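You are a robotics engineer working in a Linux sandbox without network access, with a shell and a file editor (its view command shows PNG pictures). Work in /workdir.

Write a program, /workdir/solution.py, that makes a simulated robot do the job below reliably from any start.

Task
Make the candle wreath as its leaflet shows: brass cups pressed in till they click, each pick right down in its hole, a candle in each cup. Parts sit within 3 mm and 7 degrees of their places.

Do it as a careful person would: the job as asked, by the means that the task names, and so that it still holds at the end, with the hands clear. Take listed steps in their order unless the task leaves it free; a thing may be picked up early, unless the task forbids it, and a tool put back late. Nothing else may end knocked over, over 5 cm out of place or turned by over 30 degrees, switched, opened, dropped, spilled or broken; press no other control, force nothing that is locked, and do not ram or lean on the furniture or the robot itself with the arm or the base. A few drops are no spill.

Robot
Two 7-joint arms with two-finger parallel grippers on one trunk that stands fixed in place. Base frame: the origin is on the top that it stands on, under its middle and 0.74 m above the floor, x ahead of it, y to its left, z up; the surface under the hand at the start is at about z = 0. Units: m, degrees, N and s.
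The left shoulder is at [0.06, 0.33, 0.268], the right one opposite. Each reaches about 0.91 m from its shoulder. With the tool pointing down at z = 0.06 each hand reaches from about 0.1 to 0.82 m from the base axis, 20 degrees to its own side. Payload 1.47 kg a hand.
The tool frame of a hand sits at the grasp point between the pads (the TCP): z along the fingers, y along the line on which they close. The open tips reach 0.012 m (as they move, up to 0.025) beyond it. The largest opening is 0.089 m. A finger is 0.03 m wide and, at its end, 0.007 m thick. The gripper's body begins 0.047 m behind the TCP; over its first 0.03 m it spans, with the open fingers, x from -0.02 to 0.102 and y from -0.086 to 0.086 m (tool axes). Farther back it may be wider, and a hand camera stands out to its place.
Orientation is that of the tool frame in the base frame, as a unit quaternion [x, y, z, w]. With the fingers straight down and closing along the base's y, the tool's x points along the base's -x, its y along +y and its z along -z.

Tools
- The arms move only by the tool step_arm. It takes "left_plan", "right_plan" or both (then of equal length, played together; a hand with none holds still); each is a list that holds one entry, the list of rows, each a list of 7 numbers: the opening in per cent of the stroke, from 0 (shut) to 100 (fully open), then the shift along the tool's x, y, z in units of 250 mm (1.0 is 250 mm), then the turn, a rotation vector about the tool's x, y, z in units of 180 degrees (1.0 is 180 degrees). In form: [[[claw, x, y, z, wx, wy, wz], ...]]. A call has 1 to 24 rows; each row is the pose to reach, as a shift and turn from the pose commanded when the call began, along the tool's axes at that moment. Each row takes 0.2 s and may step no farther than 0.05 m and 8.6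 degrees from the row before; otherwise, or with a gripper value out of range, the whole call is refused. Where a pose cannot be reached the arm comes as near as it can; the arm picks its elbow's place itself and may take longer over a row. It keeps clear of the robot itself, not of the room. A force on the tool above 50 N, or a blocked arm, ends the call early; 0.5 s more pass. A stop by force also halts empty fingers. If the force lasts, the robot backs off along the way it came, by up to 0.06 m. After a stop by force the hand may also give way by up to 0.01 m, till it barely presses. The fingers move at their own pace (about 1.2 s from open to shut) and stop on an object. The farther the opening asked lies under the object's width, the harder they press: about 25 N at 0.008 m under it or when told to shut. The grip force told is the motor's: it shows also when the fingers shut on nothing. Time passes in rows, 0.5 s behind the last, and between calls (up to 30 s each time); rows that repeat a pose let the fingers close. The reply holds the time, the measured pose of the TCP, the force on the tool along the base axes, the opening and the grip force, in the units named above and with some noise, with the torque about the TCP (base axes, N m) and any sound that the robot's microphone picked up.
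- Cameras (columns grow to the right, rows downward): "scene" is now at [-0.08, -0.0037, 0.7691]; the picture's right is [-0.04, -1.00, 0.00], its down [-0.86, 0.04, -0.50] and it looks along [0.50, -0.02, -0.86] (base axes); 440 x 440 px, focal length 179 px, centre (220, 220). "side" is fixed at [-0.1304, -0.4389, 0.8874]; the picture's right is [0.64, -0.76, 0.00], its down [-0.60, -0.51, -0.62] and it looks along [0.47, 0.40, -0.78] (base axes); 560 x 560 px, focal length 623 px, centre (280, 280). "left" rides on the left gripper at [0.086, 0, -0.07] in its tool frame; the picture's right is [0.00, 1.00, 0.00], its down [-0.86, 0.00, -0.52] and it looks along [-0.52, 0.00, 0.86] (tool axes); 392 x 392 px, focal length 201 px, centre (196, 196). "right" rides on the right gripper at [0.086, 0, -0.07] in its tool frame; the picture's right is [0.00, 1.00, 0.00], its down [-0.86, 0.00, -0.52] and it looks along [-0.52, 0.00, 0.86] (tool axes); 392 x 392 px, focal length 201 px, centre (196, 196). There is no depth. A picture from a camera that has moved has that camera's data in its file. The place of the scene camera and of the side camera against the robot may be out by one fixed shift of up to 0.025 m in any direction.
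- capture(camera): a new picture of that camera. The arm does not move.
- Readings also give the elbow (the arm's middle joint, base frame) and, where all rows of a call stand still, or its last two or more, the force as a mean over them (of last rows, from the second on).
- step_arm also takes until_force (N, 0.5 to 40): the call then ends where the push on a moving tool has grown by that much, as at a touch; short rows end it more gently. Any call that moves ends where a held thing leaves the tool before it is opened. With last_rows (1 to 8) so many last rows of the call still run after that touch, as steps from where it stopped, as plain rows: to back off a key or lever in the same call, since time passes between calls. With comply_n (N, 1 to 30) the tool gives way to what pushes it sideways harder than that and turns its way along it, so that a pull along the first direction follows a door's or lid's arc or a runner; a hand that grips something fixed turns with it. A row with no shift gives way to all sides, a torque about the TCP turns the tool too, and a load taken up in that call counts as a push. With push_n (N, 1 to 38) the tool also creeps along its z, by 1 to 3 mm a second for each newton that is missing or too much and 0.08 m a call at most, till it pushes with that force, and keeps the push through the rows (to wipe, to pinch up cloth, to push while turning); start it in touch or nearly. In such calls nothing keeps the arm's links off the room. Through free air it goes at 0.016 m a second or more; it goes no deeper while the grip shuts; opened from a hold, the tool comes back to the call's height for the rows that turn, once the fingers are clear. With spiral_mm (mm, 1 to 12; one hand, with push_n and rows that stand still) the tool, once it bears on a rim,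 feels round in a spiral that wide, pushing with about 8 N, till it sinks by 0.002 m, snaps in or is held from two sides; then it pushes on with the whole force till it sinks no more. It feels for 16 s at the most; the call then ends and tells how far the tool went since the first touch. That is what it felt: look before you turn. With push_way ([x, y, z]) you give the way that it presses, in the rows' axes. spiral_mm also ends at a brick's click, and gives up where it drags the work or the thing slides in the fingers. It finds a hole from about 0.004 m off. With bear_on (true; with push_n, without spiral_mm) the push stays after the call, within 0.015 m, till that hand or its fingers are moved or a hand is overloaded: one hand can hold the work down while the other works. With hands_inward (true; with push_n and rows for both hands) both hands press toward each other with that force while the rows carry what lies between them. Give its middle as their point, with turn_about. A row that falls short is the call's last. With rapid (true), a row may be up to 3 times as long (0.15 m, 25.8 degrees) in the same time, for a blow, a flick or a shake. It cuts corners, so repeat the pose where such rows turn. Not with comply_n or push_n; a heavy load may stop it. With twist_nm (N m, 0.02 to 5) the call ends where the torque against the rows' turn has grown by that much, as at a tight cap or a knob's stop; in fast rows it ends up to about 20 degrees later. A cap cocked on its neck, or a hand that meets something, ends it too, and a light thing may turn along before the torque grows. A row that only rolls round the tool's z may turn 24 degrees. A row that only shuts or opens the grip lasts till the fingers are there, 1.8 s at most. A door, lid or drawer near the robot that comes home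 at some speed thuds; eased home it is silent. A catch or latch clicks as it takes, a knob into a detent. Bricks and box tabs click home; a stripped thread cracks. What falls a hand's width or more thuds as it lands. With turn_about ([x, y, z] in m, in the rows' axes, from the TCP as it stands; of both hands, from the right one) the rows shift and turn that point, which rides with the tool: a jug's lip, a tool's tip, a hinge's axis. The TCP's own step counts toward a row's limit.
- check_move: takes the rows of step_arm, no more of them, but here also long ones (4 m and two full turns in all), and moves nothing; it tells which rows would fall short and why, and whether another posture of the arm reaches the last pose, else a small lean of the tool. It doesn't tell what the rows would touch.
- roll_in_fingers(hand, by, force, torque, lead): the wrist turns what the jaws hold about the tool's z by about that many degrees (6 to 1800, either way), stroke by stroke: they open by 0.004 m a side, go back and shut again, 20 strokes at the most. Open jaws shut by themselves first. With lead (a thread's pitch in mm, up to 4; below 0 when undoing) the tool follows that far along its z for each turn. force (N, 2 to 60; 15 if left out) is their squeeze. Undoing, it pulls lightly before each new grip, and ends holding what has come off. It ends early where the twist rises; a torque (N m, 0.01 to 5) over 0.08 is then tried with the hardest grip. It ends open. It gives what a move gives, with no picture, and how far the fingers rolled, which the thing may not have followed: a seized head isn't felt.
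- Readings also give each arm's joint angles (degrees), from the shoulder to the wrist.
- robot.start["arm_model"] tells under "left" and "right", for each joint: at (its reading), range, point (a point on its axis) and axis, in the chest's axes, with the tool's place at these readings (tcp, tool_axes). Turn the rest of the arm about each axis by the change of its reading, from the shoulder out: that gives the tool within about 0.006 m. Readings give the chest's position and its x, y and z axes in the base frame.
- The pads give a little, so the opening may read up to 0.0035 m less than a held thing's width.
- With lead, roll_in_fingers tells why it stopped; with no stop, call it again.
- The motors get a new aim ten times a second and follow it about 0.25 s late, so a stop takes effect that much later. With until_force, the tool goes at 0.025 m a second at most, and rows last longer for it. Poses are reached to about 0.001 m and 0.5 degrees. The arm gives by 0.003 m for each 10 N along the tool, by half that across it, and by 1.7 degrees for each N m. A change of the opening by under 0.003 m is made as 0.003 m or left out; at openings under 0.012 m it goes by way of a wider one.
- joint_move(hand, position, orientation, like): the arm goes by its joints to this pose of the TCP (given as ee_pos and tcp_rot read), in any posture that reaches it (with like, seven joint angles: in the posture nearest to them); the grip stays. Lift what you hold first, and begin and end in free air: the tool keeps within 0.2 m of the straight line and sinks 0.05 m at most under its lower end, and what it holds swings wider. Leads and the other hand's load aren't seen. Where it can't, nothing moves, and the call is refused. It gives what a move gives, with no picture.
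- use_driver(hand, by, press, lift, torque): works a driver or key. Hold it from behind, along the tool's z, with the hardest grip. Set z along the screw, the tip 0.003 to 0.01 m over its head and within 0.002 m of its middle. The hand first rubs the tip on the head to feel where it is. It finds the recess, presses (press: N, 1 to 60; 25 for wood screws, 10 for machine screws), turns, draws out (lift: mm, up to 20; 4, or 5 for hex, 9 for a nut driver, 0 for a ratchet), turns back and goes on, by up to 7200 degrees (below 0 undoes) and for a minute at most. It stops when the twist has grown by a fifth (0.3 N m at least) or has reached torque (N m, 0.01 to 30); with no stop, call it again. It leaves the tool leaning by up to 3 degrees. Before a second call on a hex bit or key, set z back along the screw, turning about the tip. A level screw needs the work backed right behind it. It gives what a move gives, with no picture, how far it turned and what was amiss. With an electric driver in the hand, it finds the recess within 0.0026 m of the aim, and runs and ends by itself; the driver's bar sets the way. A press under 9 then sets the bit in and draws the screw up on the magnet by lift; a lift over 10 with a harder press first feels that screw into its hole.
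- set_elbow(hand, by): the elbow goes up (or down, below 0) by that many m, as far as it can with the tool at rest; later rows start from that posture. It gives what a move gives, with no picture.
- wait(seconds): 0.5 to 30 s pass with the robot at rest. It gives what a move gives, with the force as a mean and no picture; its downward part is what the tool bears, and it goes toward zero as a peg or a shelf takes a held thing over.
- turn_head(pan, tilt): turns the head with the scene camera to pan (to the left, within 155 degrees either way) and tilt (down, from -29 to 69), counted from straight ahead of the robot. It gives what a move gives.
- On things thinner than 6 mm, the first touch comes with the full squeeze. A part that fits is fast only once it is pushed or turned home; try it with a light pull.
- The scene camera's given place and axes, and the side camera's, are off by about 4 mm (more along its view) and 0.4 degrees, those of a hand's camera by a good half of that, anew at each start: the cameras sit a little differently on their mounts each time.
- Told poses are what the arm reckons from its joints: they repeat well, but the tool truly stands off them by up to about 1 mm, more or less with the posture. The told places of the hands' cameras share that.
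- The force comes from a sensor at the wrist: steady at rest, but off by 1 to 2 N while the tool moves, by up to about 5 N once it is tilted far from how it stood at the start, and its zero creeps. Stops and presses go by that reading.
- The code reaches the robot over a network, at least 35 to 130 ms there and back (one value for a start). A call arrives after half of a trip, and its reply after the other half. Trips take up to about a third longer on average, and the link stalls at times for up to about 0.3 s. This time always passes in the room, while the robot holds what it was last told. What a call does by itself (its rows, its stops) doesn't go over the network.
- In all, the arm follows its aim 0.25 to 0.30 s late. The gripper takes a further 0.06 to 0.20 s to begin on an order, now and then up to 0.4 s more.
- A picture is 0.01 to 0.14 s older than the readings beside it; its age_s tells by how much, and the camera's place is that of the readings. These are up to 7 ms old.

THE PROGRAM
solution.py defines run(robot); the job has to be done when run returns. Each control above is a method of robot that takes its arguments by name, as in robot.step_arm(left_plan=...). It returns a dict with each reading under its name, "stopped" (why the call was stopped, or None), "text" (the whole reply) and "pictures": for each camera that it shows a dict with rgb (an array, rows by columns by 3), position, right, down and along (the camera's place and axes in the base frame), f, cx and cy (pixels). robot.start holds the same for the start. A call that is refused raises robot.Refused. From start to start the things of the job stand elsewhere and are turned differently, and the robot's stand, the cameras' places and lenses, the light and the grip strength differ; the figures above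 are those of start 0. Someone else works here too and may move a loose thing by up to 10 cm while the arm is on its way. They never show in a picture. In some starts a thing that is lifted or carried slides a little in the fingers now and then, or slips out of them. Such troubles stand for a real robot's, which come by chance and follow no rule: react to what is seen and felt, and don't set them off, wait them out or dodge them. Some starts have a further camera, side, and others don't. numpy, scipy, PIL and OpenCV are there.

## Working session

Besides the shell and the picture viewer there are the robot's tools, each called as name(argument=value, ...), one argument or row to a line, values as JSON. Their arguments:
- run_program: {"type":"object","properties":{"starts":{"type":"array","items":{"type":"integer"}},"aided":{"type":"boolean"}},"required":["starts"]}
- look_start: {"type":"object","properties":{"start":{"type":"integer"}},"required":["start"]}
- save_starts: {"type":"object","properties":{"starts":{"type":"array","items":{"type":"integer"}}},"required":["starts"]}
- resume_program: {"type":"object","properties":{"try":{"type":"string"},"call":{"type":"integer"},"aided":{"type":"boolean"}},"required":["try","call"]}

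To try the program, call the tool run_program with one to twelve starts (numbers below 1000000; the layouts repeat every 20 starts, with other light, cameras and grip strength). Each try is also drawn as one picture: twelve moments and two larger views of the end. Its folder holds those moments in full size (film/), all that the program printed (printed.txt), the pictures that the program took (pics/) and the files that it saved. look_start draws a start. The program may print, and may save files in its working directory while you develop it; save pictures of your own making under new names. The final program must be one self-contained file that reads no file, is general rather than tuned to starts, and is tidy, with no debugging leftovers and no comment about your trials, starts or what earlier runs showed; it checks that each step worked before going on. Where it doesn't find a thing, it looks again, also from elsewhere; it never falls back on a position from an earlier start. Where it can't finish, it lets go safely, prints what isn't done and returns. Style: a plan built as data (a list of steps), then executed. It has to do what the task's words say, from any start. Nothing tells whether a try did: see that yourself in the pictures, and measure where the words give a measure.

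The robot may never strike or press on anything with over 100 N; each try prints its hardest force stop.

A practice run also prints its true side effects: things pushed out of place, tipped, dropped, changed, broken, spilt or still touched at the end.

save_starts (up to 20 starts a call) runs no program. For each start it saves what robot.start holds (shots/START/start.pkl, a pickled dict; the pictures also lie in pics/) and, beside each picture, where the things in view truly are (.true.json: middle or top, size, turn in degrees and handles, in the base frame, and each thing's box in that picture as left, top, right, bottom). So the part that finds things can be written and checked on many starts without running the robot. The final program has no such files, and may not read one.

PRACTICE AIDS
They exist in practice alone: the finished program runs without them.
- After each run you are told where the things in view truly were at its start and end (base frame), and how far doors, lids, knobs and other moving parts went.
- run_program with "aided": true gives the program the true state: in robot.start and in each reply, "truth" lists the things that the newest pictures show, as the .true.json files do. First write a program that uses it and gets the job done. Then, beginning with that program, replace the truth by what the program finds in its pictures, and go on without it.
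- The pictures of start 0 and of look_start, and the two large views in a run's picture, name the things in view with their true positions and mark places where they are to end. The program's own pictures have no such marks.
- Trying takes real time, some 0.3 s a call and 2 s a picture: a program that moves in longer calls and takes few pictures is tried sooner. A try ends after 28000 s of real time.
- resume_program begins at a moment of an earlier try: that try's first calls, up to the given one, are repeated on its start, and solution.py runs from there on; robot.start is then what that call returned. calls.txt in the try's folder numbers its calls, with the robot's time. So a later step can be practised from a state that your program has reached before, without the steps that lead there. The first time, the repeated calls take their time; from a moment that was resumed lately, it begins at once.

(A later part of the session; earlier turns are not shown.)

run_program(
  starts=[22,27,29,31,32,34,36,37,39,20],
  aided=true,
)

```text
start 22: the program ran to its end; ended at 1607 s after 850 calls; force stops 0; side effects: none; picture: runs/013_start22/film.png
truly, at the start (base frame, m): red candle middle [0.485, -0.245, 0.055], turned -90.0 degrees; boxwood pick middle [0.275, -0.245, 0.045], turned -90.0 degrees; sunflower pick middle [0.415, -0.175, 0.039], turned -90.0 degrees; eucalyptus pick middle [0.345, -0.245, 0.045], turned -90.0 degrees; red candle middle [0.485, -0.175, 0.055], turned -90.0 degrees; boxwood pick middle [0.275, -0.175, 0.045], turned -90.0 degrees; check pompom pick middle [0.415, -0.245, 0.045], turned -90.0 degrees; eucalyptus pick middle [0.345, -0.175, 0.045], turned -90.0 degrees; red candle middle [0.485, 0.315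, 0.055], turned -90.0 degrees; boxwood pick middle [0.275, 0.315, 0.045], turned -90.0 degrees; sunflower pick middle [0.415, 0.245, 0.039], turned -90.0 degrees; eucalyptus pick middle [0.345, 0.315, 0.045], turned -90.0 degrees; red candle middle [0.485, 0.245, 0.055], turned -90.0 degrees; boxwood pick middle [0.275, 0.245, 0.045], turned -90.0 degrees; check pompom pick middle [0.415, 0.315, 0.045], turned -90.0 degrees; eucalyptus pick middle [0.345, 0.245, 0.045], turned -90.0 degrees
truly, at the end (base frame, m): red candle middle [0.3, -0.043, 0.085], turned -90.0 degrees; boxwood pick middle [0.481, -0.012, 0.049], turned -45.0 degrees; sunflower pick middle [0.268, 0.035, 0.043], turned -111.0 degrees; eucalyptus pick middle [0.276, -0.007, 0.049], turned -57.0 degrees; red candle middle [0.456, -0.047, 0.086], turned 150.0 degrees; boxwood pick middle [0.334, -0.069, 0.049], turned -99.0 degrees; check pompom pick middle [0.382, 0.143, 0.049], turned -90.0 degrees; eucalyptus pick middle [0.339, 0.137, 0.049], turned -83.0 degrees; red candle middle [0.303, 0.113, 0.085], turned -93.0 degrees; boxwood pick middle [0.278, 0.078, 0.049], turned -52.0 degrees; sunflower pick middle [0.491, 0.03, 0.043], turned -7.0 degrees; eucalyptus pick middle [0.483, 0.073, 0.049], turned -151.0 degrees; red candle middle [0.46, 0.11, 0.085], turned -90.0 degrees; boxwood pick middle [0.425, 0.133, 0.049], turned -99.0 degrees; check pompom pick middle [0.376, -0.078, 0.049], turned 137.0 degrees; eucalyptus pick middle [0.419, -0.07, 0.049], turned 33.0 degrees

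start 27: the program ran to its end; ended at 2267 s after 1201 calls; force stops 0; side effects: none; picture: runs/013_start27/film.png
truly, at the start (base frame, m): red candle middle [0.485, -0.245, 0.055], turned -90.0 degrees; boxwood pick middle [0.275, -0.245, 0.045], turned -90.0 degrees; sunflower pick middle [0.415, -0.175, 0.039], turned -90.0 degrees; eucalyptus pick middle [0.345, -0.245, 0.045], turned -90.0 degrees; red candle middle [0.485, -0.175, 0.055], turned -90.0 degrees; boxwood pick middle [0.275, -0.175, 0.045], turned -90.0 degrees; check pompom pick middle [0.415, -0.245, 0.045], turned -90.0 degrees; eucalyptus pick middle [0.345, -0.175, 0.045], turned -90.0 degrees; red candle middle [0.485, 0.315, 0.055], turned -90.0 degrees; boxwood pick middle [0.275, 0.315, 0.045], turned -90.0 degrees; sunflower pick middle [0.415, 0.245, 0.039], turned -90.0 degrees; eucalyptus pick middle [0.345, 0.315, 0.045], turned -90.0 degrees; red candle middle [0.485, 0.245, 0.055], turned -90.0 degrees; boxwood pick middle [0.275, 0.245, 0.045], turned -90.0 degrees; check pompom pick middle [0.415, 0.315, 0.045], turned -90.0 degrees; eucalyptus pick middle [0.345, 0.245, 0.045], turned -90.0 degrees
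truly, at the end (base frame, m): red candle middle [0.485, -0.245, 0.055], turned -90.0 degrees; boxwood pick middle [0.337, -0.068, 0.049], turned -135.0 degrees; sunflower pick middle [0.269, 0.036, 0.043], turned 168.0 degrees; eucalyptus pick middle [0.422, -0.068, 0.049], turned -64.0 degrees; red candle middle [0.069, -0.237, 0.011], turned -135.0 degrees; boxwood pick middle [0.278, 0.077, 0.049], turned -57.0 degrees; check pompom pick middle [0.379, -0.076, 0.049], turned -90.0 degrees; eucalyptus pick middle [0.278, -0.007, 0.049], turned -114.0 degrees; red candle middle [0.302, 0.114, 0.085], turned -78.0 degrees; boxwood pick middle [0.423, 0.137, 0.049], turned -97.0 degrees; sunflower pick middle [0.491, 0.035, 0.043], turned -160.0 degrees; eucalyptus pick middle [0.338, 0.138, 0.049], turned -128.0 degrees; red candle middle [0.459, 0.113, 0.085], turned -87.0 degrees; boxwood pick middle [0.373, 0.191, 0.024], turned -137.0 degrees; check pompom pick middle [0.381, 0.146, 0.049], turned -8.0 degrees; eucalyptus pick middle [0.483, 0.077, 0.049], turned -37.0 degrees

start 29: the program ran to its end; ended at 1266 s after 675 calls; force stops 0; side effects: none; picture: runs/013_start29/film.png
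truly, at the start (base frame, m): red candle middle [0.485, -0.345, 0.055], turned -90.0 degrees; boxwood pick middle [0.275, -0.345, 0.045], turned -90.0 degrees; sunflower pick middle [0.415, -0.275, 0.039], turned -90.0 degrees; eucalyptus pick middle [0.345, -0.345, 0.045], turned -90.0 degrees; red candle middle [0.485, -0.275, 0.055], turned -90.0 degrees; boxwood pick middle [0.275, -0.275, 0.045], turned -90.0 degrees; check pompom pick middle [0.415, -0.345, 0.045], turned -90.0 degrees; eucalyptus pick middle [0.345, -0.275, 0.045], turned -90.0 degrees; red candle middle [0.485, 0.215, 0.055], turned -90.0 degrees; boxwood pick middle [0.275, 0.215, 0.045], turned -90.0 degrees; sunflower pick middle [0.415, 0.145, 0.039], turned -90.0 degrees; eucalyptus pick middle [0.345, 0.215, 0.045], turned -90.0 degrees; red candle middle [0.485, 0.145, 0.055], turned -90.0 degrees; boxwood pick middle [0.275, 0.145, 0.045], turned -90.0 degrees; check pompom pick middle [0.415, 0.215, 0.045], turned -90.0 degrees; eucalyptus pick middle [0.345, 0.145, 0.045], turned -90.0 degrees
truly, at the end (base frame, m): red candle middle [0.302, -0.144, 0.085], turned 19.0 degrees; boxwood pick middle [0.483, -0.108, 0.049], turned -44.0 degrees; sunflower pick middle [0.269, -0.065, 0.043], turned -19.0 degrees; eucalyptus pick middle [0.278, -0.108, 0.049], turned -136.0 degrees; red candle middle [0.302, 0.014, 0.085], turned -90.0 degrees; boxwood pick middle [0.338, -0.168, 0.049], turned -97.0 degrees; check pompom pick middle [0.381, -0.176, 0.049], turned -143.0 degrees; eucalyptus pick middle [0.338, 0.038, 0.049], turned -83.0 degrees; red candle middle [0.459, 0.014, 0.085], turned -90.0 degrees; boxwood pick middle [0.278, -0.023, 0.049], turned -43.0 degrees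; sunflower pick middle [0.492, -0.066, 0.043], turned -7.0 degrees; eucalyptus pick middle [0.483, -0.023, 0.049], turned -94.0 degrees; red candle middle [0.458, -0.144, 0.085], turned 84.0 degrees; boxwood pick middle [0.423, 0.037, 0.049], turned -97.0 degrees; check pompom pick middle [0.38, 0.046, 0.049], turned -90.0 degrees; eucalyptus pick middle [0.423, -0.168, 0.049], turned -73.0 degrees

start 31: the program ran to its end; ended at 3577 s after 2071 calls; force stops 0; side effects: advent eucalyptus2 on the floor; picture: runs/013_start31/film.png
truly, at the start (base frame, m): red candle middle [0.435, -0.195, 0.055], turned -90.0 degrees; boxwood pick middle [0.225, -0.195, 0.045], turned -90.0 degrees; sunflower pick middle [0.365, -0.125, 0.039], turned -90.0 degrees; eucalyptus pick middle [0.295, -0.195, 0.045], turned -90.0 degrees; red candle middle [0.435, -0.125, 0.055], turned -90.0 degrees; boxwood pick middle [0.225, -0.125, 0.045], turned -90.0 degrees; check pompom pick middle [0.365, -0.195, 0.045], turned -90.0 degrees; eucalyptus pick middle [0.295, -0.125, 0.045], turned -90.0 degrees; red candle middle [0.435, 0.365, 0.055], turned -90.0 degrees; boxwood pick middle [0.225, 0.365, 0.045], turned -90.0 degrees; sunflower pick middle [0.365, 0.295, 0.039], turned -90.0 degrees; eucalyptus pick middle [0.295, 0.365, 0.045], turned -90.0 degrees; red candle middle [0.435, 0.295, 0.055], turned -90.0 degrees; boxwood pick middle [0.225, 0.295, 0.045], turned -90.0 degrees; check pompom pick middle [0.365, 0.365, 0.045], turned -90.0 degrees; eucalyptus pick middle [0.295, 0.295, 0.045], turned -90.0 degrees
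truly, at the end (base frame, m): red candle middle [0.252, 0.006, 0.085], turned -87.0 degrees; boxwood pick middle [0.288, -0.018, 0.049], turned -112.0 degrees; sunflower pick middle [0.219, 0.084, 0.043], turned 83.0 degrees; eucalyptus pick middle [0.227, 0.041, 0.049], turned 8.0 degrees; red candle middle [0.251, 0.163, 0.085], turned -90.0 degrees; boxwood pick middle [0.227, 0.126, 0.049], turned -60.0 degrees; check pompom pick middle [0.331, -0.026, 0.049], turned 56.0 degrees; eucalyptus pick middle [0.286, 0.187, 0.049], turned -82.0 degrees; red candle middle [0.409, 0.007, 0.085], turned -90.0 degrees; boxwood pick middle [0.372, 0.188, 0.049], turned -81.0 degrees; sunflower pick middle [0.441, 0.086, 0.043], turned -2.0 degrees; eucalyptus pick middle [0.452, 1.122, -0.725], turned -24.0 degrees; red candle middle [0.408, 0.164, 0.085], turned -90.0 degrees; boxwood pick middle [0.432, 0.044, 0.049], turned -16.0 degrees; check pompom pick middle [0.329, 0.196, 0.049], turned 83.0 degrees; eucalyptus pick middle [0.432, 0.128, 0.049], turned -70.0 degrees

start 32: the program ran to its end; ended at 1711 s after 902 calls; force stops 0; side effects: none; picture: runs/013_start32/film.png
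truly, at the start (base frame, m): red candle middle [0.485, -0.195, 0.055], turned -90.0 degrees; boxwood pick middle [0.275, -0.195, 0.045], turned -90.0 degrees; sunflower pick middle [0.415, -0.125, 0.039], turned -90.0 degrees; eucalyptus pick middle [0.345, -0.195, 0.045], turned -90.0 degrees; red candle middle [0.485, -0.125, 0.055], turned -90.0 degrees; boxwood pick middle [0.275, -0.125, 0.045], turned -90.0 degrees; check pompom pick middle [0.415, -0.195, 0.045], turned -90.0 degrees; eucalyptus pick middle [0.345, -0.125, 0.045], turned -90.0 degrees; red candle middle [0.485, 0.365, 0.055], turned -90.0 degrees; boxwood pick middle [0.275, 0.365, 0.045], turned -90.0 degrees; sunflower pick middle [0.415, 0.295, 0.039], turned -90.0 degrees; eucalyptus pick middle [0.345, 0.365, 0.045], turned -90.0 degrees; red candle middle [0.485, 0.295, 0.055], turned -90.0 degrees; boxwood pick middle [0.275, 0.295, 0.045], turned -90.0 degrees; check pompom pick middle [0.415, 0.365, 0.045], turned -90.0 degrees; eucalyptus pick middle [0.345, 0.295, 0.045], turned -90.0 degrees
truly, at the end (base frame, m): red candle middle [0.459, 0.006, 0.085], turned -6.0 degrees; boxwood pick middle [0.337, -0.018, 0.049], turned -127.0 degrees; sunflower pick middle [0.268, 0.084, 0.043], turned -168.0 degrees; eucalyptus pick middle [0.423, -0.018, 0.049], turned 23.0 degrees; red candle middle [0.301, 0.006, 0.085], turned -90.0 degrees; boxwood pick middle [0.277, 0.126, 0.049], turned -60.0 degrees; check pompom pick middle [0.38, -0.026, 0.049], turned 154.0 degrees; eucalyptus pick middle [0.277, 0.041, 0.049], turned -120.0 degrees; red candle middle [0.301, 0.163, 0.085], turned -88.0 degrees; boxwood pick middle [0.421, 0.188, 0.049], turned -91.0 degrees; sunflower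 pick middle [0.491, 0.085, 0.043], turned -9.0 degrees; eucalyptus pick middle [0.336, 0.187, 0.049], turned -138.0 degrees; red candle middle [0.457, 0.164, 0.085], turned -90.0 degrees; boxwood pick middle [0.482, 0.043, 0.049], turned -89.0 degrees; check pompom pick middle [0.378, 0.196, 0.049], turned -84.0 degrees; eucalyptus pick middle [0.482, 0.128, 0.049], turned -71.0 degrees

start 34: the program ran to its end; ended at 1368 s after 756 calls; force stops 0; side effects: none; picture: runs/013_start34/film.png
truly, at the start (base frame, m): red candle middle [0.485, -0.245, 0.055], turned -90.0 degrees; boxwood pick middle [0.275, -0.245, 0.045], turned -90.0 degrees; sunflower pick middle [0.415, -0.175, 0.039], turned -90.0 degrees; eucalyptus pick middle [0.345, -0.245, 0.045], turned -90.0 degrees; red candle middle [0.485, -0.175, 0.055], turned -90.0 degrees; boxwood pick middle [0.275, -0.175, 0.045], turned -90.0 degrees; check pompom pick middle [0.415, -0.245, 0.045], turned -90.0 degrees; eucalyptus pick middle [0.345, -0.175, 0.045], turned -90.0 degrees; red candle middle [0.485, 0.315, 0.055], turned -90.0 degrees; boxwood pick middle [0.275, 0.315, 0.045], turned -90.0 degrees; sunflower pick middle [0.415, 0.245, 0.039], turned -90.0 degrees; eucalyptus pick middle [0.345, 0.315, 0.045], turned -90.0 degrees; red candle middle [0.485, 0.245, 0.055], turned -90.0 degrees; boxwood pick middle [0.275, 0.245, 0.045], turned -90.0 degrees; check pompom pick middle [0.415, 0.315, 0.045], turned -90.0 degrees; eucalyptus pick middle [0.345, 0.245, 0.045], turned -90.0 degrees
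truly, at the end (base frame, m): red candle middle [0.546, -0.093, 0.02], turned 179.0 degrees; boxwood pick middle [0.481, -0.008, 0.049], turned -34.0 degrees; sunflower pick middle [0.269, 0.034, 0.043], turned 42.0 degrees; eucalyptus pick middle [0.277, -0.008, 0.049], turned -150.0 degrees; red candle middle [0.301, -0.045, 0.085], turned -94.0 degrees; boxwood pick middle [0.337, -0.068, 0.049], turned -98.0 degrees; check pompom pick middle [0.379, -0.077, 0.049], turned -90.0 degrees; eucalyptus pick middle [0.336, 0.137, 0.049], turned -83.0 degrees; red candle middle [0.301, 0.113, 0.085], turned -90.0 degrees; boxwood pick middle [0.276, 0.076, 0.049], turned -52.0 degrees; sunflower pick middle [0.49, 0.034, 0.043], turned 0.0 degrees; eucalyptus pick middle [0.422, -0.068, 0.049], turned -127.0 degrees; red candle middle [0.458, 0.113, 0.085], turned -90.0 degrees; boxwood pick middle [0.421, 0.137, 0.049], turned -97.0 degrees; check pompom pick middle [0.379, 0.146, 0.049], turned -90.0 degrees; eucalyptus pick middle [0.482, 0.077, 0.049], turned -120.0 degrees

start 36: the program ran to its end; ended at 1672 s after 866 calls; force stops 0; side effects: none; picture: runs/013_start36/film.png
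truly, at the start (base frame, m): red candle middle [0.485, -0.345, 0.055], turned -90.0 degrees; boxwood pick middle [0.275, -0.345, 0.045], turned -90.0 degrees; sunflower pick middle [0.415, -0.275, 0.039], turned -90.0 degrees; eucalyptus pick middle [0.345, -0.345, 0.045], turned -90.0 degrees; red candle middle [0.485, -0.275, 0.055], turned -90.0 degrees; boxwood pick middle [0.275, -0.275, 0.045], turned -90.0 degrees; check pompom pick middle [0.415, -0.345, 0.045], turned -90.0 degrees; eucalyptus pick middle [0.345, -0.275, 0.045], turned -90.0 degrees; red candle middle [0.485, 0.215, 0.055], turned -90.0 degrees; boxwood pick middle [0.275, 0.215, 0.045], turned -90.0 degrees; sunflower pick middle [0.415, 0.145, 0.039], turned -90.0 degrees; eucalyptus pick middle [0.345, 0.215, 0.045], turned -90.0 degrees; red candle middle [0.485, 0.145, 0.055], turned -90.0 degrees; boxwood pick middle [0.275, 0.145, 0.045], turned -90.0 degrees; check pompom pick middle [0.415, 0.215, 0.045], turned -90.0 degrees; eucalyptus pick middle [0.345, 0.145, 0.045], turned -90.0 degrees
truly, at the end (base frame, m): red candle middle [0.459, -0.144, 0.085], turned -128.0 degrees; boxwood pick middle [0.339, -0.168, 0.049], turned -119.0 degrees; sunflower pick middle [0.492, -0.066, 0.043], turned -86.0 degrees; eucalyptus pick middle [0.279, -0.109, 0.049], turned -137.0 degrees; red candle middle [0.301, -0.145, 0.086], turned -89.0 degrees; boxwood pick middle [0.278, -0.024, 0.049], turned -67.0 degrees; check pompom pick middle [0.38, -0.177, 0.049], turned -88.0 degrees; eucalyptus pick middle [0.337, 0.037, 0.049], turned -82.0 degrees; red candle middle [0.302, 0.012, 0.085], turned -87.0 degrees; boxwood pick middle [0.423, 0.036, 0.049], turned -74.0 degrees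; sunflower pick middle [0.269, -0.067, 0.043], turned 7.0 degrees; eucalyptus pick middle [0.423, -0.169, 0.049], turned 71.0 degrees; red candle middle [0.459, 0.013, 0.085], turned -90.0 degrees; boxwood pick middle [0.483, -0.108, 0.049], turned 68.0 degrees; check pompom pick middle [0.38, 0.045, 0.049], turned -172.0 degrees; eucalyptus pick middle [0.483, -0.024, 0.049], turned -74.0 degrees

start 37: the program ran to its end; ended at 1673 s after 935 calls; force stops 0; side effects: none; picture: runs/013_start37/film.png
truly, at the start (base frame, m): red candle middle [0.485, -0.245, 0.055], turned -90.0 degrees; boxwood pick middle [0.275, -0.245, 0.045], turned -90.0 degrees; sunflower pick middle [0.415, -0.175, 0.039], turned -90.0 degrees; eucalyptus pick middle [0.345, -0.245, 0.045], turned -90.0 degrees; red candle middle [0.485, -0.175, 0.055], turned -90.0 degrees; boxwood pick middle [0.275, -0.175, 0.045], turned -90.0 degrees; check pompom pick middle [0.415, -0.245, 0.045], turned -90.0 degrees; eucalyptus pick middle [0.345, -0.175, 0.045], turned -90.0 degrees; red candle middle [0.485, 0.315, 0.055], turned -90.0 degrees; boxwood pick middle [0.275, 0.315, 0.045], turned -90.0 degrees; sunflower pick middle [0.415, 0.245, 0.039], turned -90.0 degrees; eucalyptus pick middle [0.345, 0.315, 0.045], turned -90.0 degrees; red candle middle [0.485, 0.245, 0.055], turned -90.0 degrees; boxwood pick middle [0.275, 0.245, 0.045], turned -90.0 degrees; check pompom pick middle [0.415, 0.315, 0.045], turned -90.0 degrees; eucalyptus pick middle [0.345, 0.245, 0.045], turned -90.0 degrees
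truly, at the end (base frame, m): red candle middle [0.46, -0.044, 0.085], turned -53.0 degrees; boxwood pick middle [0.338, -0.066, 0.049], turned 166.0 degrees; sunflower pick middle [0.271, 0.036, 0.043], turned -82.0 degrees; eucalyptus pick middle [0.278, -0.006, 0.049], turned -136.0 degrees; red candle middle [0.303, -0.042, 0.085], turned -90.0 degrees; boxwood pick middle [0.279, 0.079, 0.049], turned -60.0 degrees; check pompom pick middle [0.381, -0.075, 0.049], turned 145.0 degrees; eucalyptus pick middle [0.339, 0.139, 0.049], turned -83.0 degrees; red candle middle [0.303, 0.114, 0.085], turned -101.0 degrees; boxwood pick middle [0.424, 0.137, 0.049], turned -89.0 degrees; sunflower pick middle [0.492, 0.035, 0.043], turned -68.0 degrees; eucalyptus pick middle [0.54, 0.058, 0.023], turned 148.0 degrees; red candle middle [0.46, 0.114, 0.085], turned -81.0 degrees; boxwood pick middle [0.483, -0.007, 0.049], turned -157.0 degrees; check pompom pick middle [0.382, 0.147, 0.049], turned 115.0 degrees; eucalyptus pick middle [0.484, 0.078, 0.049], turned -149.0 degrees

start 39: the program ran to its end; ended at 1334 s after 695 calls; force stops 0; side effects: none; picture: runs/013_start39/film.png
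truly, at the start (base frame, m): red candle middle [0.485, -0.345, 0.055], turned -90.0 degrees; boxwood pick middle [0.275, -0.345, 0.045], turned -90.0 degrees; sunflower pick middle [0.415, -0.275, 0.039], turned -90.0 degrees; eucalyptus pick middle [0.345, -0.345, 0.045], turned -90.0 degrees; red candle middle [0.485, -0.275, 0.055], turned -90.0 degrees; boxwood pick middle [0.275, -0.275, 0.045], turned -90.0 degrees; check pompom pick middle [0.415, -0.345, 0.045], turned -90.0 degrees; eucalyptus pick middle [0.345, -0.275, 0.045], turned -90.0 degrees; red candle middle [0.485, 0.215, 0.055], turned -90.0 degrees; boxwood pick middle [0.275, 0.215, 0.045], turned -90.0 degrees; sunflower pick middle [0.415, 0.145, 0.039], turned -90.0 degrees; eucalyptus pick middle [0.345, 0.215, 0.045], turned -90.0 degrees; red candle middle [0.485, 0.145, 0.055], turned -90.0 degrees; boxwood pick middle [0.275, 0.145, 0.045], turned -90.0 degrees; check pompom pick middle [0.415, 0.215, 0.045], turned -90.0 degrees; eucalyptus pick middle [0.345, 0.145, 0.045], turned -90.0 degrees
truly, at the end (base frame, m): red candle middle [0.302, 0.014, 0.085], turned -91.0 degrees; boxwood pick middle [0.483, -0.107, 0.049], turned -45.0 degrees; sunflower pick middle [0.269, -0.065, 0.043], turned -79.0 degrees; eucalyptus pick middle [0.423, -0.168, 0.049], turned -61.0 degrees; red candle middle [0.459, -0.143, 0.085], turned -93.0 degrees; boxwood pick middle [0.338, -0.168, 0.049], turned -97.0 degrees; check pompom pick middle [0.381, -0.176, 0.049], turned 171.0 degrees; eucalyptus pick middle [0.278, -0.108, 0.049], turned -120.0 degrees; red candle middle [0.302, -0.143, 0.085], turned -93.0 degrees; boxwood pick middle [0.278, -0.022, 0.049], turned -44.0 degrees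; sunflower pick middle [0.492, -0.065, 0.043], turned 0.0 degrees; eucalyptus pick middle [0.338, 0.037, 0.049], turned -60.0 degrees; red candle middle [0.459, 0.013, 0.085], turned -92.0 degrees; boxwood pick middle [0.423, 0.037, 0.049], turned -97.0 degrees; check pompom pick middle [0.38, 0.046, 0.049], turned -90.0 degrees; eucalyptus pick middle [0.483, -0.023, 0.049], turned -120.0 degrees

start 20: the program ran to its end; ended at 2025 s after 1095 calls; force stops 0; side effects: none; picture: runs/013_start20/film.png
truly, at the start (base frame, m): red candle middle [0.435, -0.295, 0.055], turned -90.0 degrees; boxwood pick middle [0.225, -0.295, 0.045], turned -90.0 degrees; sunflower pick middle [0.365, -0.225, 0.039], turned -90.0 degrees; eucalyptus pick middle [0.295, -0.295, 0.045], turned -90.0 degrees; red candle middle [0.435, -0.225, 0.055], turned -90.0 degrees; boxwood pick middle [0.225, -0.225, 0.045], turned -90.0 degrees; check pompom pick middle [0.365, -0.295, 0.045], turned -90.0 degrees; eucalyptus pick middle [0.295, -0.225, 0.045], turned -90.0 degrees; red candle middle [0.435, 0.265, 0.055], turned -90.0 degrees; boxwood pick middle [0.225, 0.265, 0.045], turned -90.0 degrees; sunflower pick middle [0.365, 0.195, 0.039], turned -90.0 degrees; eucalyptus pick middle [0.295, 0.265, 0.045], turned -90.0 degrees; red candle middle [0.435, 0.195, 0.055], turned -90.0 degrees; boxwood pick middle [0.225, 0.195, 0.045], turned -90.0 degrees; check pompom pick middle [0.365, 0.265, 0.045], turned -90.0 degrees; eucalyptus pick middle [0.295, 0.195, 0.045], turned -90.0 degrees
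truly, at the end (base frame, m): red candle middle [0.252, -0.093, 0.085], turned -101.0 degrees; boxwood pick middle [0.287, -0.117, 0.049], turned -135.0 degrees; sunflower pick middle [0.441, -0.013, 0.043], turned -7.0 degrees; eucalyptus pick middle [0.372, -0.116, 0.049], turned 37.0 degrees; red candle middle [0.251, 0.064, 0.085], turned -92.0 degrees; boxwood pick middle [0.226, 0.029, 0.049], turned -60.0 degrees; check pompom pick middle [0.328, 0.097, 0.049], turned -90.0 degrees; eucalyptus pick middle [0.227, -0.056, 0.049], turned -120.0 degrees; red candle middle [0.408, 0.065, 0.085], turned -90.0 degrees; boxwood pick middle [0.432, -0.056, 0.049], turned 176.0 degrees; sunflower pick middle [0.219, -0.015, 0.043], turned 164.0 degrees; eucalyptus pick middle [0.286, 0.088, 0.049], turned -128.0 degrees; red candle middle [0.409, -0.092, 0.085], turned -89.0 degrees; boxwood pick middle [0.371, 0.089, 0.049], turned -98.0 degrees; check pompom pick middle [0.33, -0.125, 0.049], turned -2.0 degrees; eucalyptus pick middle [0.432, 0.029, 0.049], turned -26.0 degrees
```

```bash
cd /workdir; ls; cat build.sh; wc -l src/*.py; ls runs | tail -30
```

```text
build.sh
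dev
pics
runs
shots
solution.py
src
src_v1
src_v2
start0
v
#!/bin/bash
# dev build: with the development log; "final": without
cd /workdir
if [ "$1" = final ]; then cat src/*.py | grep -v '^ *NOTE(' > solution.py; else cat src/*.py dev/note.py $1 > solution.py; fi
python -c "import ast;ast.parse(open('solution.py').read())" && wc -l solution.py
   14 src/a_head.py
  122 src/b_geo.py
  148 src/c_kit.py
  311 src/d_vis.py
  176 src/e_hand.py
  204 src/f_plan.py
  432 src/g_job.py
 1407 total
005_start0
006_start0
007_start16
007_start9
008_start21
008_start23
008_start24
008_start38
009_start21
010_start23
011_start21
011_start23
012_start21
012_start23
012_start25
012_start26
012_start28
012_start30
012_start33
012_start35
013_start20
013_start22
013_start27
013_start29
013_start31
013_start32
013_start34
013_start36
013_start37
013_start39
```

```bash
cd /workdir; cat src/a_head.py src/b_geo.py src/c_kit.py
```

```text
"""Make the candle wreath: cups, then picks, then candles, in the leaflet's order.

The ring is found in the first pictures, and both hand cameras are calibrated on its marks. Parts
are found by laying their shapes over colour maps of the hand cameras' pictures. Each step of PLAN
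takes one part to one hole, and is checked by the jaws, by touch and by a picture.
"""
import itertools
from collections import Counter, namedtuple

import cv2
import numpy as np
from scipy.optimize import least_squares
from scipy.spatial.transform import Rotation

# ---------------------------------------------------------------------------------- geometry

UP = np.array([0.0, 0.0, 1.0])
DOWN = np.diag([-1.0, 1.0, -1.0])  # tool axes with the fingers straight down


def turn(axis, degrees):
    return Rotation.from_euler(axis, degrees, degrees=True).as_matrix()


def twist(vector):
    return cv2.Rodrigues(np.asarray(vector, float))[0]


def norm(vectors):
    return np.sqrt(np.einsum("...i,...i", vectors, vectors))


def angle_between(a, b):
    return np.degrees(np.arccos(np.clip(a @ b, -1, 1)))


def aimed(azimuth, elevation):
    """Axes whose z points to this azimuth and elevation."""
    return turn("z", azimuth) @ turn("y", 90 - elevation)


class Pose:
    """A frame with origin p and axes R."""

    def __init__(self, p, R=np.eye(3)):
        self.p, self.R = np.array(p, float), R

    @property
    def z(self):
        return self.R[:, 2]

    def out(self, points):
        return np.asarray(points) @ self.R.T + self.p

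    def into(self, points):
        return (points - self.p) @ self.R

    def shifted(self, by):
        return Pose(self.p + by, self.R)

    def inverse(self):
        return Pose(-self.p @ self.R, self.R.T)

    def __matmul__(self, other):
        return Pose(self.out(other.p), self.R @ other.R)


class Box:
    """A box between two corners of a frame. Its colour is None where it isn't known."""

    def __init__(self, frame, low, high, colour=None):
        self.pose = frame @ Pose(np.add(low, high) / 2)
        self.half, self.colour = np.abs(np.subtract(high, low)) / 2, colour

    def distance(self, points):
        gap = np.abs(self.pose.into(points)) - self.half
        return norm(np.maximum(gap, 0)) + np.minimum(gap.max(-1), 0)

    def entry(self, eye, rays):
        """How far each ray runs to the box; infinite where it misses."""
        way = np.tensordot(self.pose.R.T, rays.T, 1) + 1e-12
        start = self.pose.into(eye)
        near = np.max([-s / w - h / abs(w) for s, h, w in zip(start, self.half, way)], 0).T
        far = np.min([-s / w + h / abs(w) for s, h, w in zip(start, self.half, way)], 0).T
        return np.where((near < far) & (near > 0), near, np.inf)


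class Piece:
    """A convex solid of revolution of one colour; its profile lists (height, radius)."""

    def __init__(self, colour, profile):
        self.colour, self.profile = colour, np.array(profile)
        self.height = self.profile[:, 0].mean()
        around = np.linspace(0, 2 * np.pi, 28, endpoint=False)
        self.points = np.array([(r * np.cos(a), r * np.sin(a), h) for h, r in profile for a in around])
        outline = np.array([(profile[0][0], 0), *profile, (profile[-1][0], 0)])
        sides = np.diff(outline, axis=0)
        self.normals = sides[:, ::-1] * (-1, 1) / norm(sides)[:, None]
        self.offsets = (self.normals * outline[:-1]).sum(1)

    def distance(self, points):
        section = np.stack([points[..., 2], norm(points[..., :2])], -1)
        return (section @ self.normals.T - self.offsets).max(-1)


class Part:
    """A thing of some kind. Its origin is where it seats; its z points up when it is seated."""

    def __init__(self, kind, pose, state="loose"):
        self.kind, self.pose = kind, pose
        self.state = state  # loose, unsure (which way it points), racked, held, fallen or placed

    @property
    def centre(self):
        return self.pose.out(UP * self.kind.pieces[0].height)

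    @property
    def points(self):
        return self.pose.out(np.concatenate([piece.points[::2] for piece in self.kind.pieces]))

    def distance(self, points):
        local = self.pose.into(points)
        return np.min([piece.distance(local) for piece in self.kind.pieces], 0)

    def entry(self, eye, rays, margin=0.001):
        """How far each ray runs to the part, grown by a margin; infinite where it misses."""
        radius = norm(self.points - self.centre).max() + margin
        along = rays @ (self.centre - eye)
        near = norm(eye + rays * along[..., None] - self.centre) < radius
        depths = along[near][:, None] + np.arange(-radius, radius, 0.002)
        inside = self.distance(eye + rays[near][:, None] * depths[..., None]) < margin
        result = np.full(along.shape, np.inf)
        result[near] = np.where(inside, depths, np.inf).min(-1)
        return result


# ---------------------------------------------------------------------------------- the kit

class Kind:
    """A kind of part. Its first piece is its main one, and its first grip is the one to seat it
    with. It sinks by `sink` into its socket. It can be laid down at the elevations in `rests`, the
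    handiest first, and may also be found at those in `perches`."""

    def __init__(self, name, pieces, grips=(), sink=0, rests=(), perches=()):
        self.name, self.pieces, self.colour = name, pieces, pieces[0].colour
        self.grips, self.sink, self.rests, self.perches = grips, sink, rests, perches


# The height on the part's axis, its width there, and how far past that point the fingertips may go.
Grip = namedtuple("Grip", "height width depths")
FIRM = 0.004  # the least depth of a grip that a part is seated with

STEM = [Piece("wood", [(0, 0.008), (0.009, 0.008)]),
        Piece("wood", [(-0.017, 0.002), (-0.012, 0.0035), (0.014, 0.0035)])]
BALL_HEIGHT = 0.031
BALL = [(BALL_HEIGHT + 0.0185 * np.sin(a), 0.0185 * np.cos(a)) for a in np.radians(range(-80, 81, 20))]
BY_COLLAR = Grip(0.003, 0.016, (0.006, 0.004, 0.001))


def ball_pick(name, colour):
    by_ball = Grip(BALL_HEIGHT, 0.037, (0.009, 0.007, 0.005, 0.002, -0.001, -0.004))
    return Kind(name, [Piece(colour, BALL), *STEM], [by_ball, BY_COLLAR], 0.017, (20,))


BOXWOOD = ball_pick("boxwood pick", "green")
EUCALYPTUS = ball_pick("eucalyptus pick", "teal")
POMPOM = ball_pick("pompom pick", "grey")
BALL_PICKS = (BOXWOOD, EUCALYPTUS, POMPOM)
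SUNFLOWER = Kind("sunflower pick",
                 [Piece("gold", [(0.030, 0.0185), (0.033, 0.0185)]),
                  Piece("dark", [(0.033, 0.008), (0.038, 0.005)]),
                  Piece("green", [(0.028, 0.0105), (0.030, 0.012)]),
                  Piece("green", [(0.014, 0.004), (0.028, 0.009)]), *STEM],
                 [Grip(0.031, 0.039, (0.008, 0.006, 0.004, 0.001, -0.003, -0.006)), BY_COLLAR],
                 0.017, (20,), (90, 55, -20, -90))
CUP = Kind("brass cup",
           [Piece("gold", [(0.002, 0.0144), (0.0242, 0.0144)]),
            Piece("gold", [(0.0005, 0.0192), (0.0025, 0.0192)]),
            Piece("gold", [(-0.0115, 0.003), (-0.008, 0.0052), (0.001, 0.0052)])],
           [Grip(0.016, 0.0294, (0.010, 0.008, 0.006, 0.004, 0.001, -0.002)), Grip(-0.007, 0.0104, (0.004,))],
           0.0115, (44, -12), (90, -90))
CANDLE = Kind("candle",
              [Piece("red", [(0, 0.0095), (0.004, 0.011), (0.081, 0.011), (0.089, 0.007), (0.092, 0.002)])],
              [Grip(height, 0.022, (0.012, 0.009, 0.006, 0.002, -0.001)) for height in (0.068, 0.045, 0.018)],
              0.018, (90, 0), (40,))

# The ring's sixteen holes, counted from the one farthest from the robot, and what goes in each.
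PATTERN = [SUNFLOWER, EUCALYPTUS, CUP, BOXWOOD, POMPOM, EUCALYPTUS, CUP, BOXWOOD] * 2
RING_TOP, RING_INNER, RING_OUTER, HOLE_CIRCLE, MARK_RADIUS = 0.032, 0.085, 0.1375, 0.111, 0.013
CUP_FLOOR = 0.007

# Where each kind seats in the rack on the ring's left; the right one is its mirror image.
RACK = [(kind, (x, y, z)) for kind, z, places in [
    (BOXWOOD, 0.028, [(-0.105, 0.21), (-0.105, 0.28)]),
    (EUCALYPTUS, 0.028, [(-0.035, 0.21), (-0.035, 0.28)]),
    (SUNFLOWER, 0.028, [(0.035, 0.21)]),
    (POMPOM, 0.028, [(0.035, 0.28)]),
    (CANDLE, 0.009, [(0.105, 0.21), (0.105, 0.28)]),
    (CUP, 0.028, [(-0.035, 0.35), (0.035, 0.35)])] for x, y in places]

KINDS = (CUP, BOXWOOD, EUCALYPTUS, SUNFLOWER, POMPOM, CANDLE)  # in the leaflet's order
Step = namedtuple("Step", "kind hole")
PLAN = [Step(kind, hole) for kind in KINDS
        for hole, marked in enumerate(PATTERN) if marked is (CUP if kind is CANDLE else kind)]


def mark_of(hole):
    """The hole with the disc printed round it, as a flat kind."""
    if PATTERN[hole] is CUP:
        discs = [("dark", 0.0056)]
    else:
        discs = [(PATTERN[hole].colour, MARK_RADIUS), ("white", 0.0055), ("dark", 0.004)]
    pieces = [Piece(colour, [(n * 1e-5, r), ((n + 1) * 1e-5, r)]) for n, (colour, r) in enumerate(discs)]
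    return Kind("mark", pieces)


MARKS = [mark_of(hole) for hole in range(16)]
HOLES = np.array([turn("z", 22.5 * hole) @ (HOLE_CIRCLE, 0, RING_TOP) for hole in range(16)])


class Scene:
    """The bench, the ring and the parts, as far as they are known."""

    def __init__(self, bench):
        """The bench's frame lies on the table under the middle of the board."""
        self.bench, self.ring, self.parts = bench, bench, []
        base, leaflet = Pose((0, 0, 0)), bench @ Pose((0.17, 0, 0), turn("y", 31))
        self.boxes = [
            Box(bench, (-0.42, -0.635, -0.1), (0.36, 0.65, 0), "table"),
            Box(bench, (-0.165, -0.4, 0), (0.165, 0.4, 0.008), "wood"),
            Box(bench, (-0.133, 0.181, 0), (0.133, 0.379, 0.028), "wood"),
            Box(bench, (-0.133, -0.379, 0), (0.133, -0.181, 0.028), "wood"),
            Box(leaflet, (-0.003, -0.213, 0), (0.2, 0.213, 0.335)),
            Box(bench, (-1, -1, -1), (1, -0.635, 2)),  # side wall
            Box(bench, (0.36, -1, -1), (1, 1, 2)),  # back wall
            Box(bench, (0.16, -1, 0.66), (1, 1, 2)),  # shelf
            Box(base, (-0.06, -0.06, 0), (0.11, 0.06, 0.17)),  # foot of the camera mast
            Box(base, (-0.04, -0.04, 0), (0.04, 0.04, 0.8)),
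            Box(base, (-0.01, 0.26, 0), (0.13, 0.40, 0.33)),  # shoulders
            Box(base, (-0.01, -0.40, 0), (0.13, -0.26, 0.33))]

    def seat(self, step):
        """The pose that this step's part has when it is home."""
        return Pose(self.ring.out(HOLES[step.hole]) + UP * CUP_FLOOR * (step.kind is CANDLE))

    def clearance(self, balls, without=()):
        """How far each ball (x, y, z, radius) is from the nearest thing, as far as that matters."""
        points, local = balls[..., :3], self.ring.into(balls[..., :3])
        radius = norm(local[..., :2])
        result = np.max([RING_INNER - radius, radius - RING_OUTER, local[..., 2] - RING_TOP], 0)
        middle = points.reshape(-1, 3).mean(0)
        reach = (norm(points - middle) + balls[..., 3]).max() + 0.03
        for box in self.boxes:
            if box.distance(middle) < reach:
                result = np.minimum(result, box.distance(points))
        for part in self.parts:
            if part.state != "held" and part not in without and part.distance(middle) < reach:
                near = norm(points - part.centre) < balls[..., 3] + 0.075
                result[near] = np.minimum(result[near], part.distance(points[near]))
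        return result - balls[..., 3]

    def cast(self, eye, rays, parts, marks=True):
        """The colour (its number, or -1 if unknown) and the depth that each ray sees, with these parts."""
        colour, depth = np.full(rays.shape[:-1], -1), np.full(rays.shape[:-1], np.inf)

        def paint(hit, name):
            colour[hit < depth] = COLOURS.index(name) if name else -1
            np.minimum(depth, hit, out=depth)

        for box in self.boxes:
            paint(box.entry(eye, rays), box.colour)
        for height in (0.01, 0.017, 0.024, RING_TOP):
            hit = (height - eye[2]) / np.minimum(rays[..., 2], -1e-6)
            spot = self.ring.into(eye + rays * hit[..., None])
            on = (norm(spot[..., :2]) > RING_INNER) & (norm(spot[..., :2]) < RING_OUTER)
            paint(np.where(on, hit, np.inf), "white" if height == RING_TOP else "shade")
        for centre, mark in zip(HOLES, MARKS) if marks else ():
            disc = mark.pieces[0]
            paint(np.where(norm(spot - centre) < disc.profile[0, 1], hit - 1e-5, np.inf), disc.colour)
        for part in parts:
            paint(part.entry(eye, rays), part.kind.colour)
        return colour, depth
```

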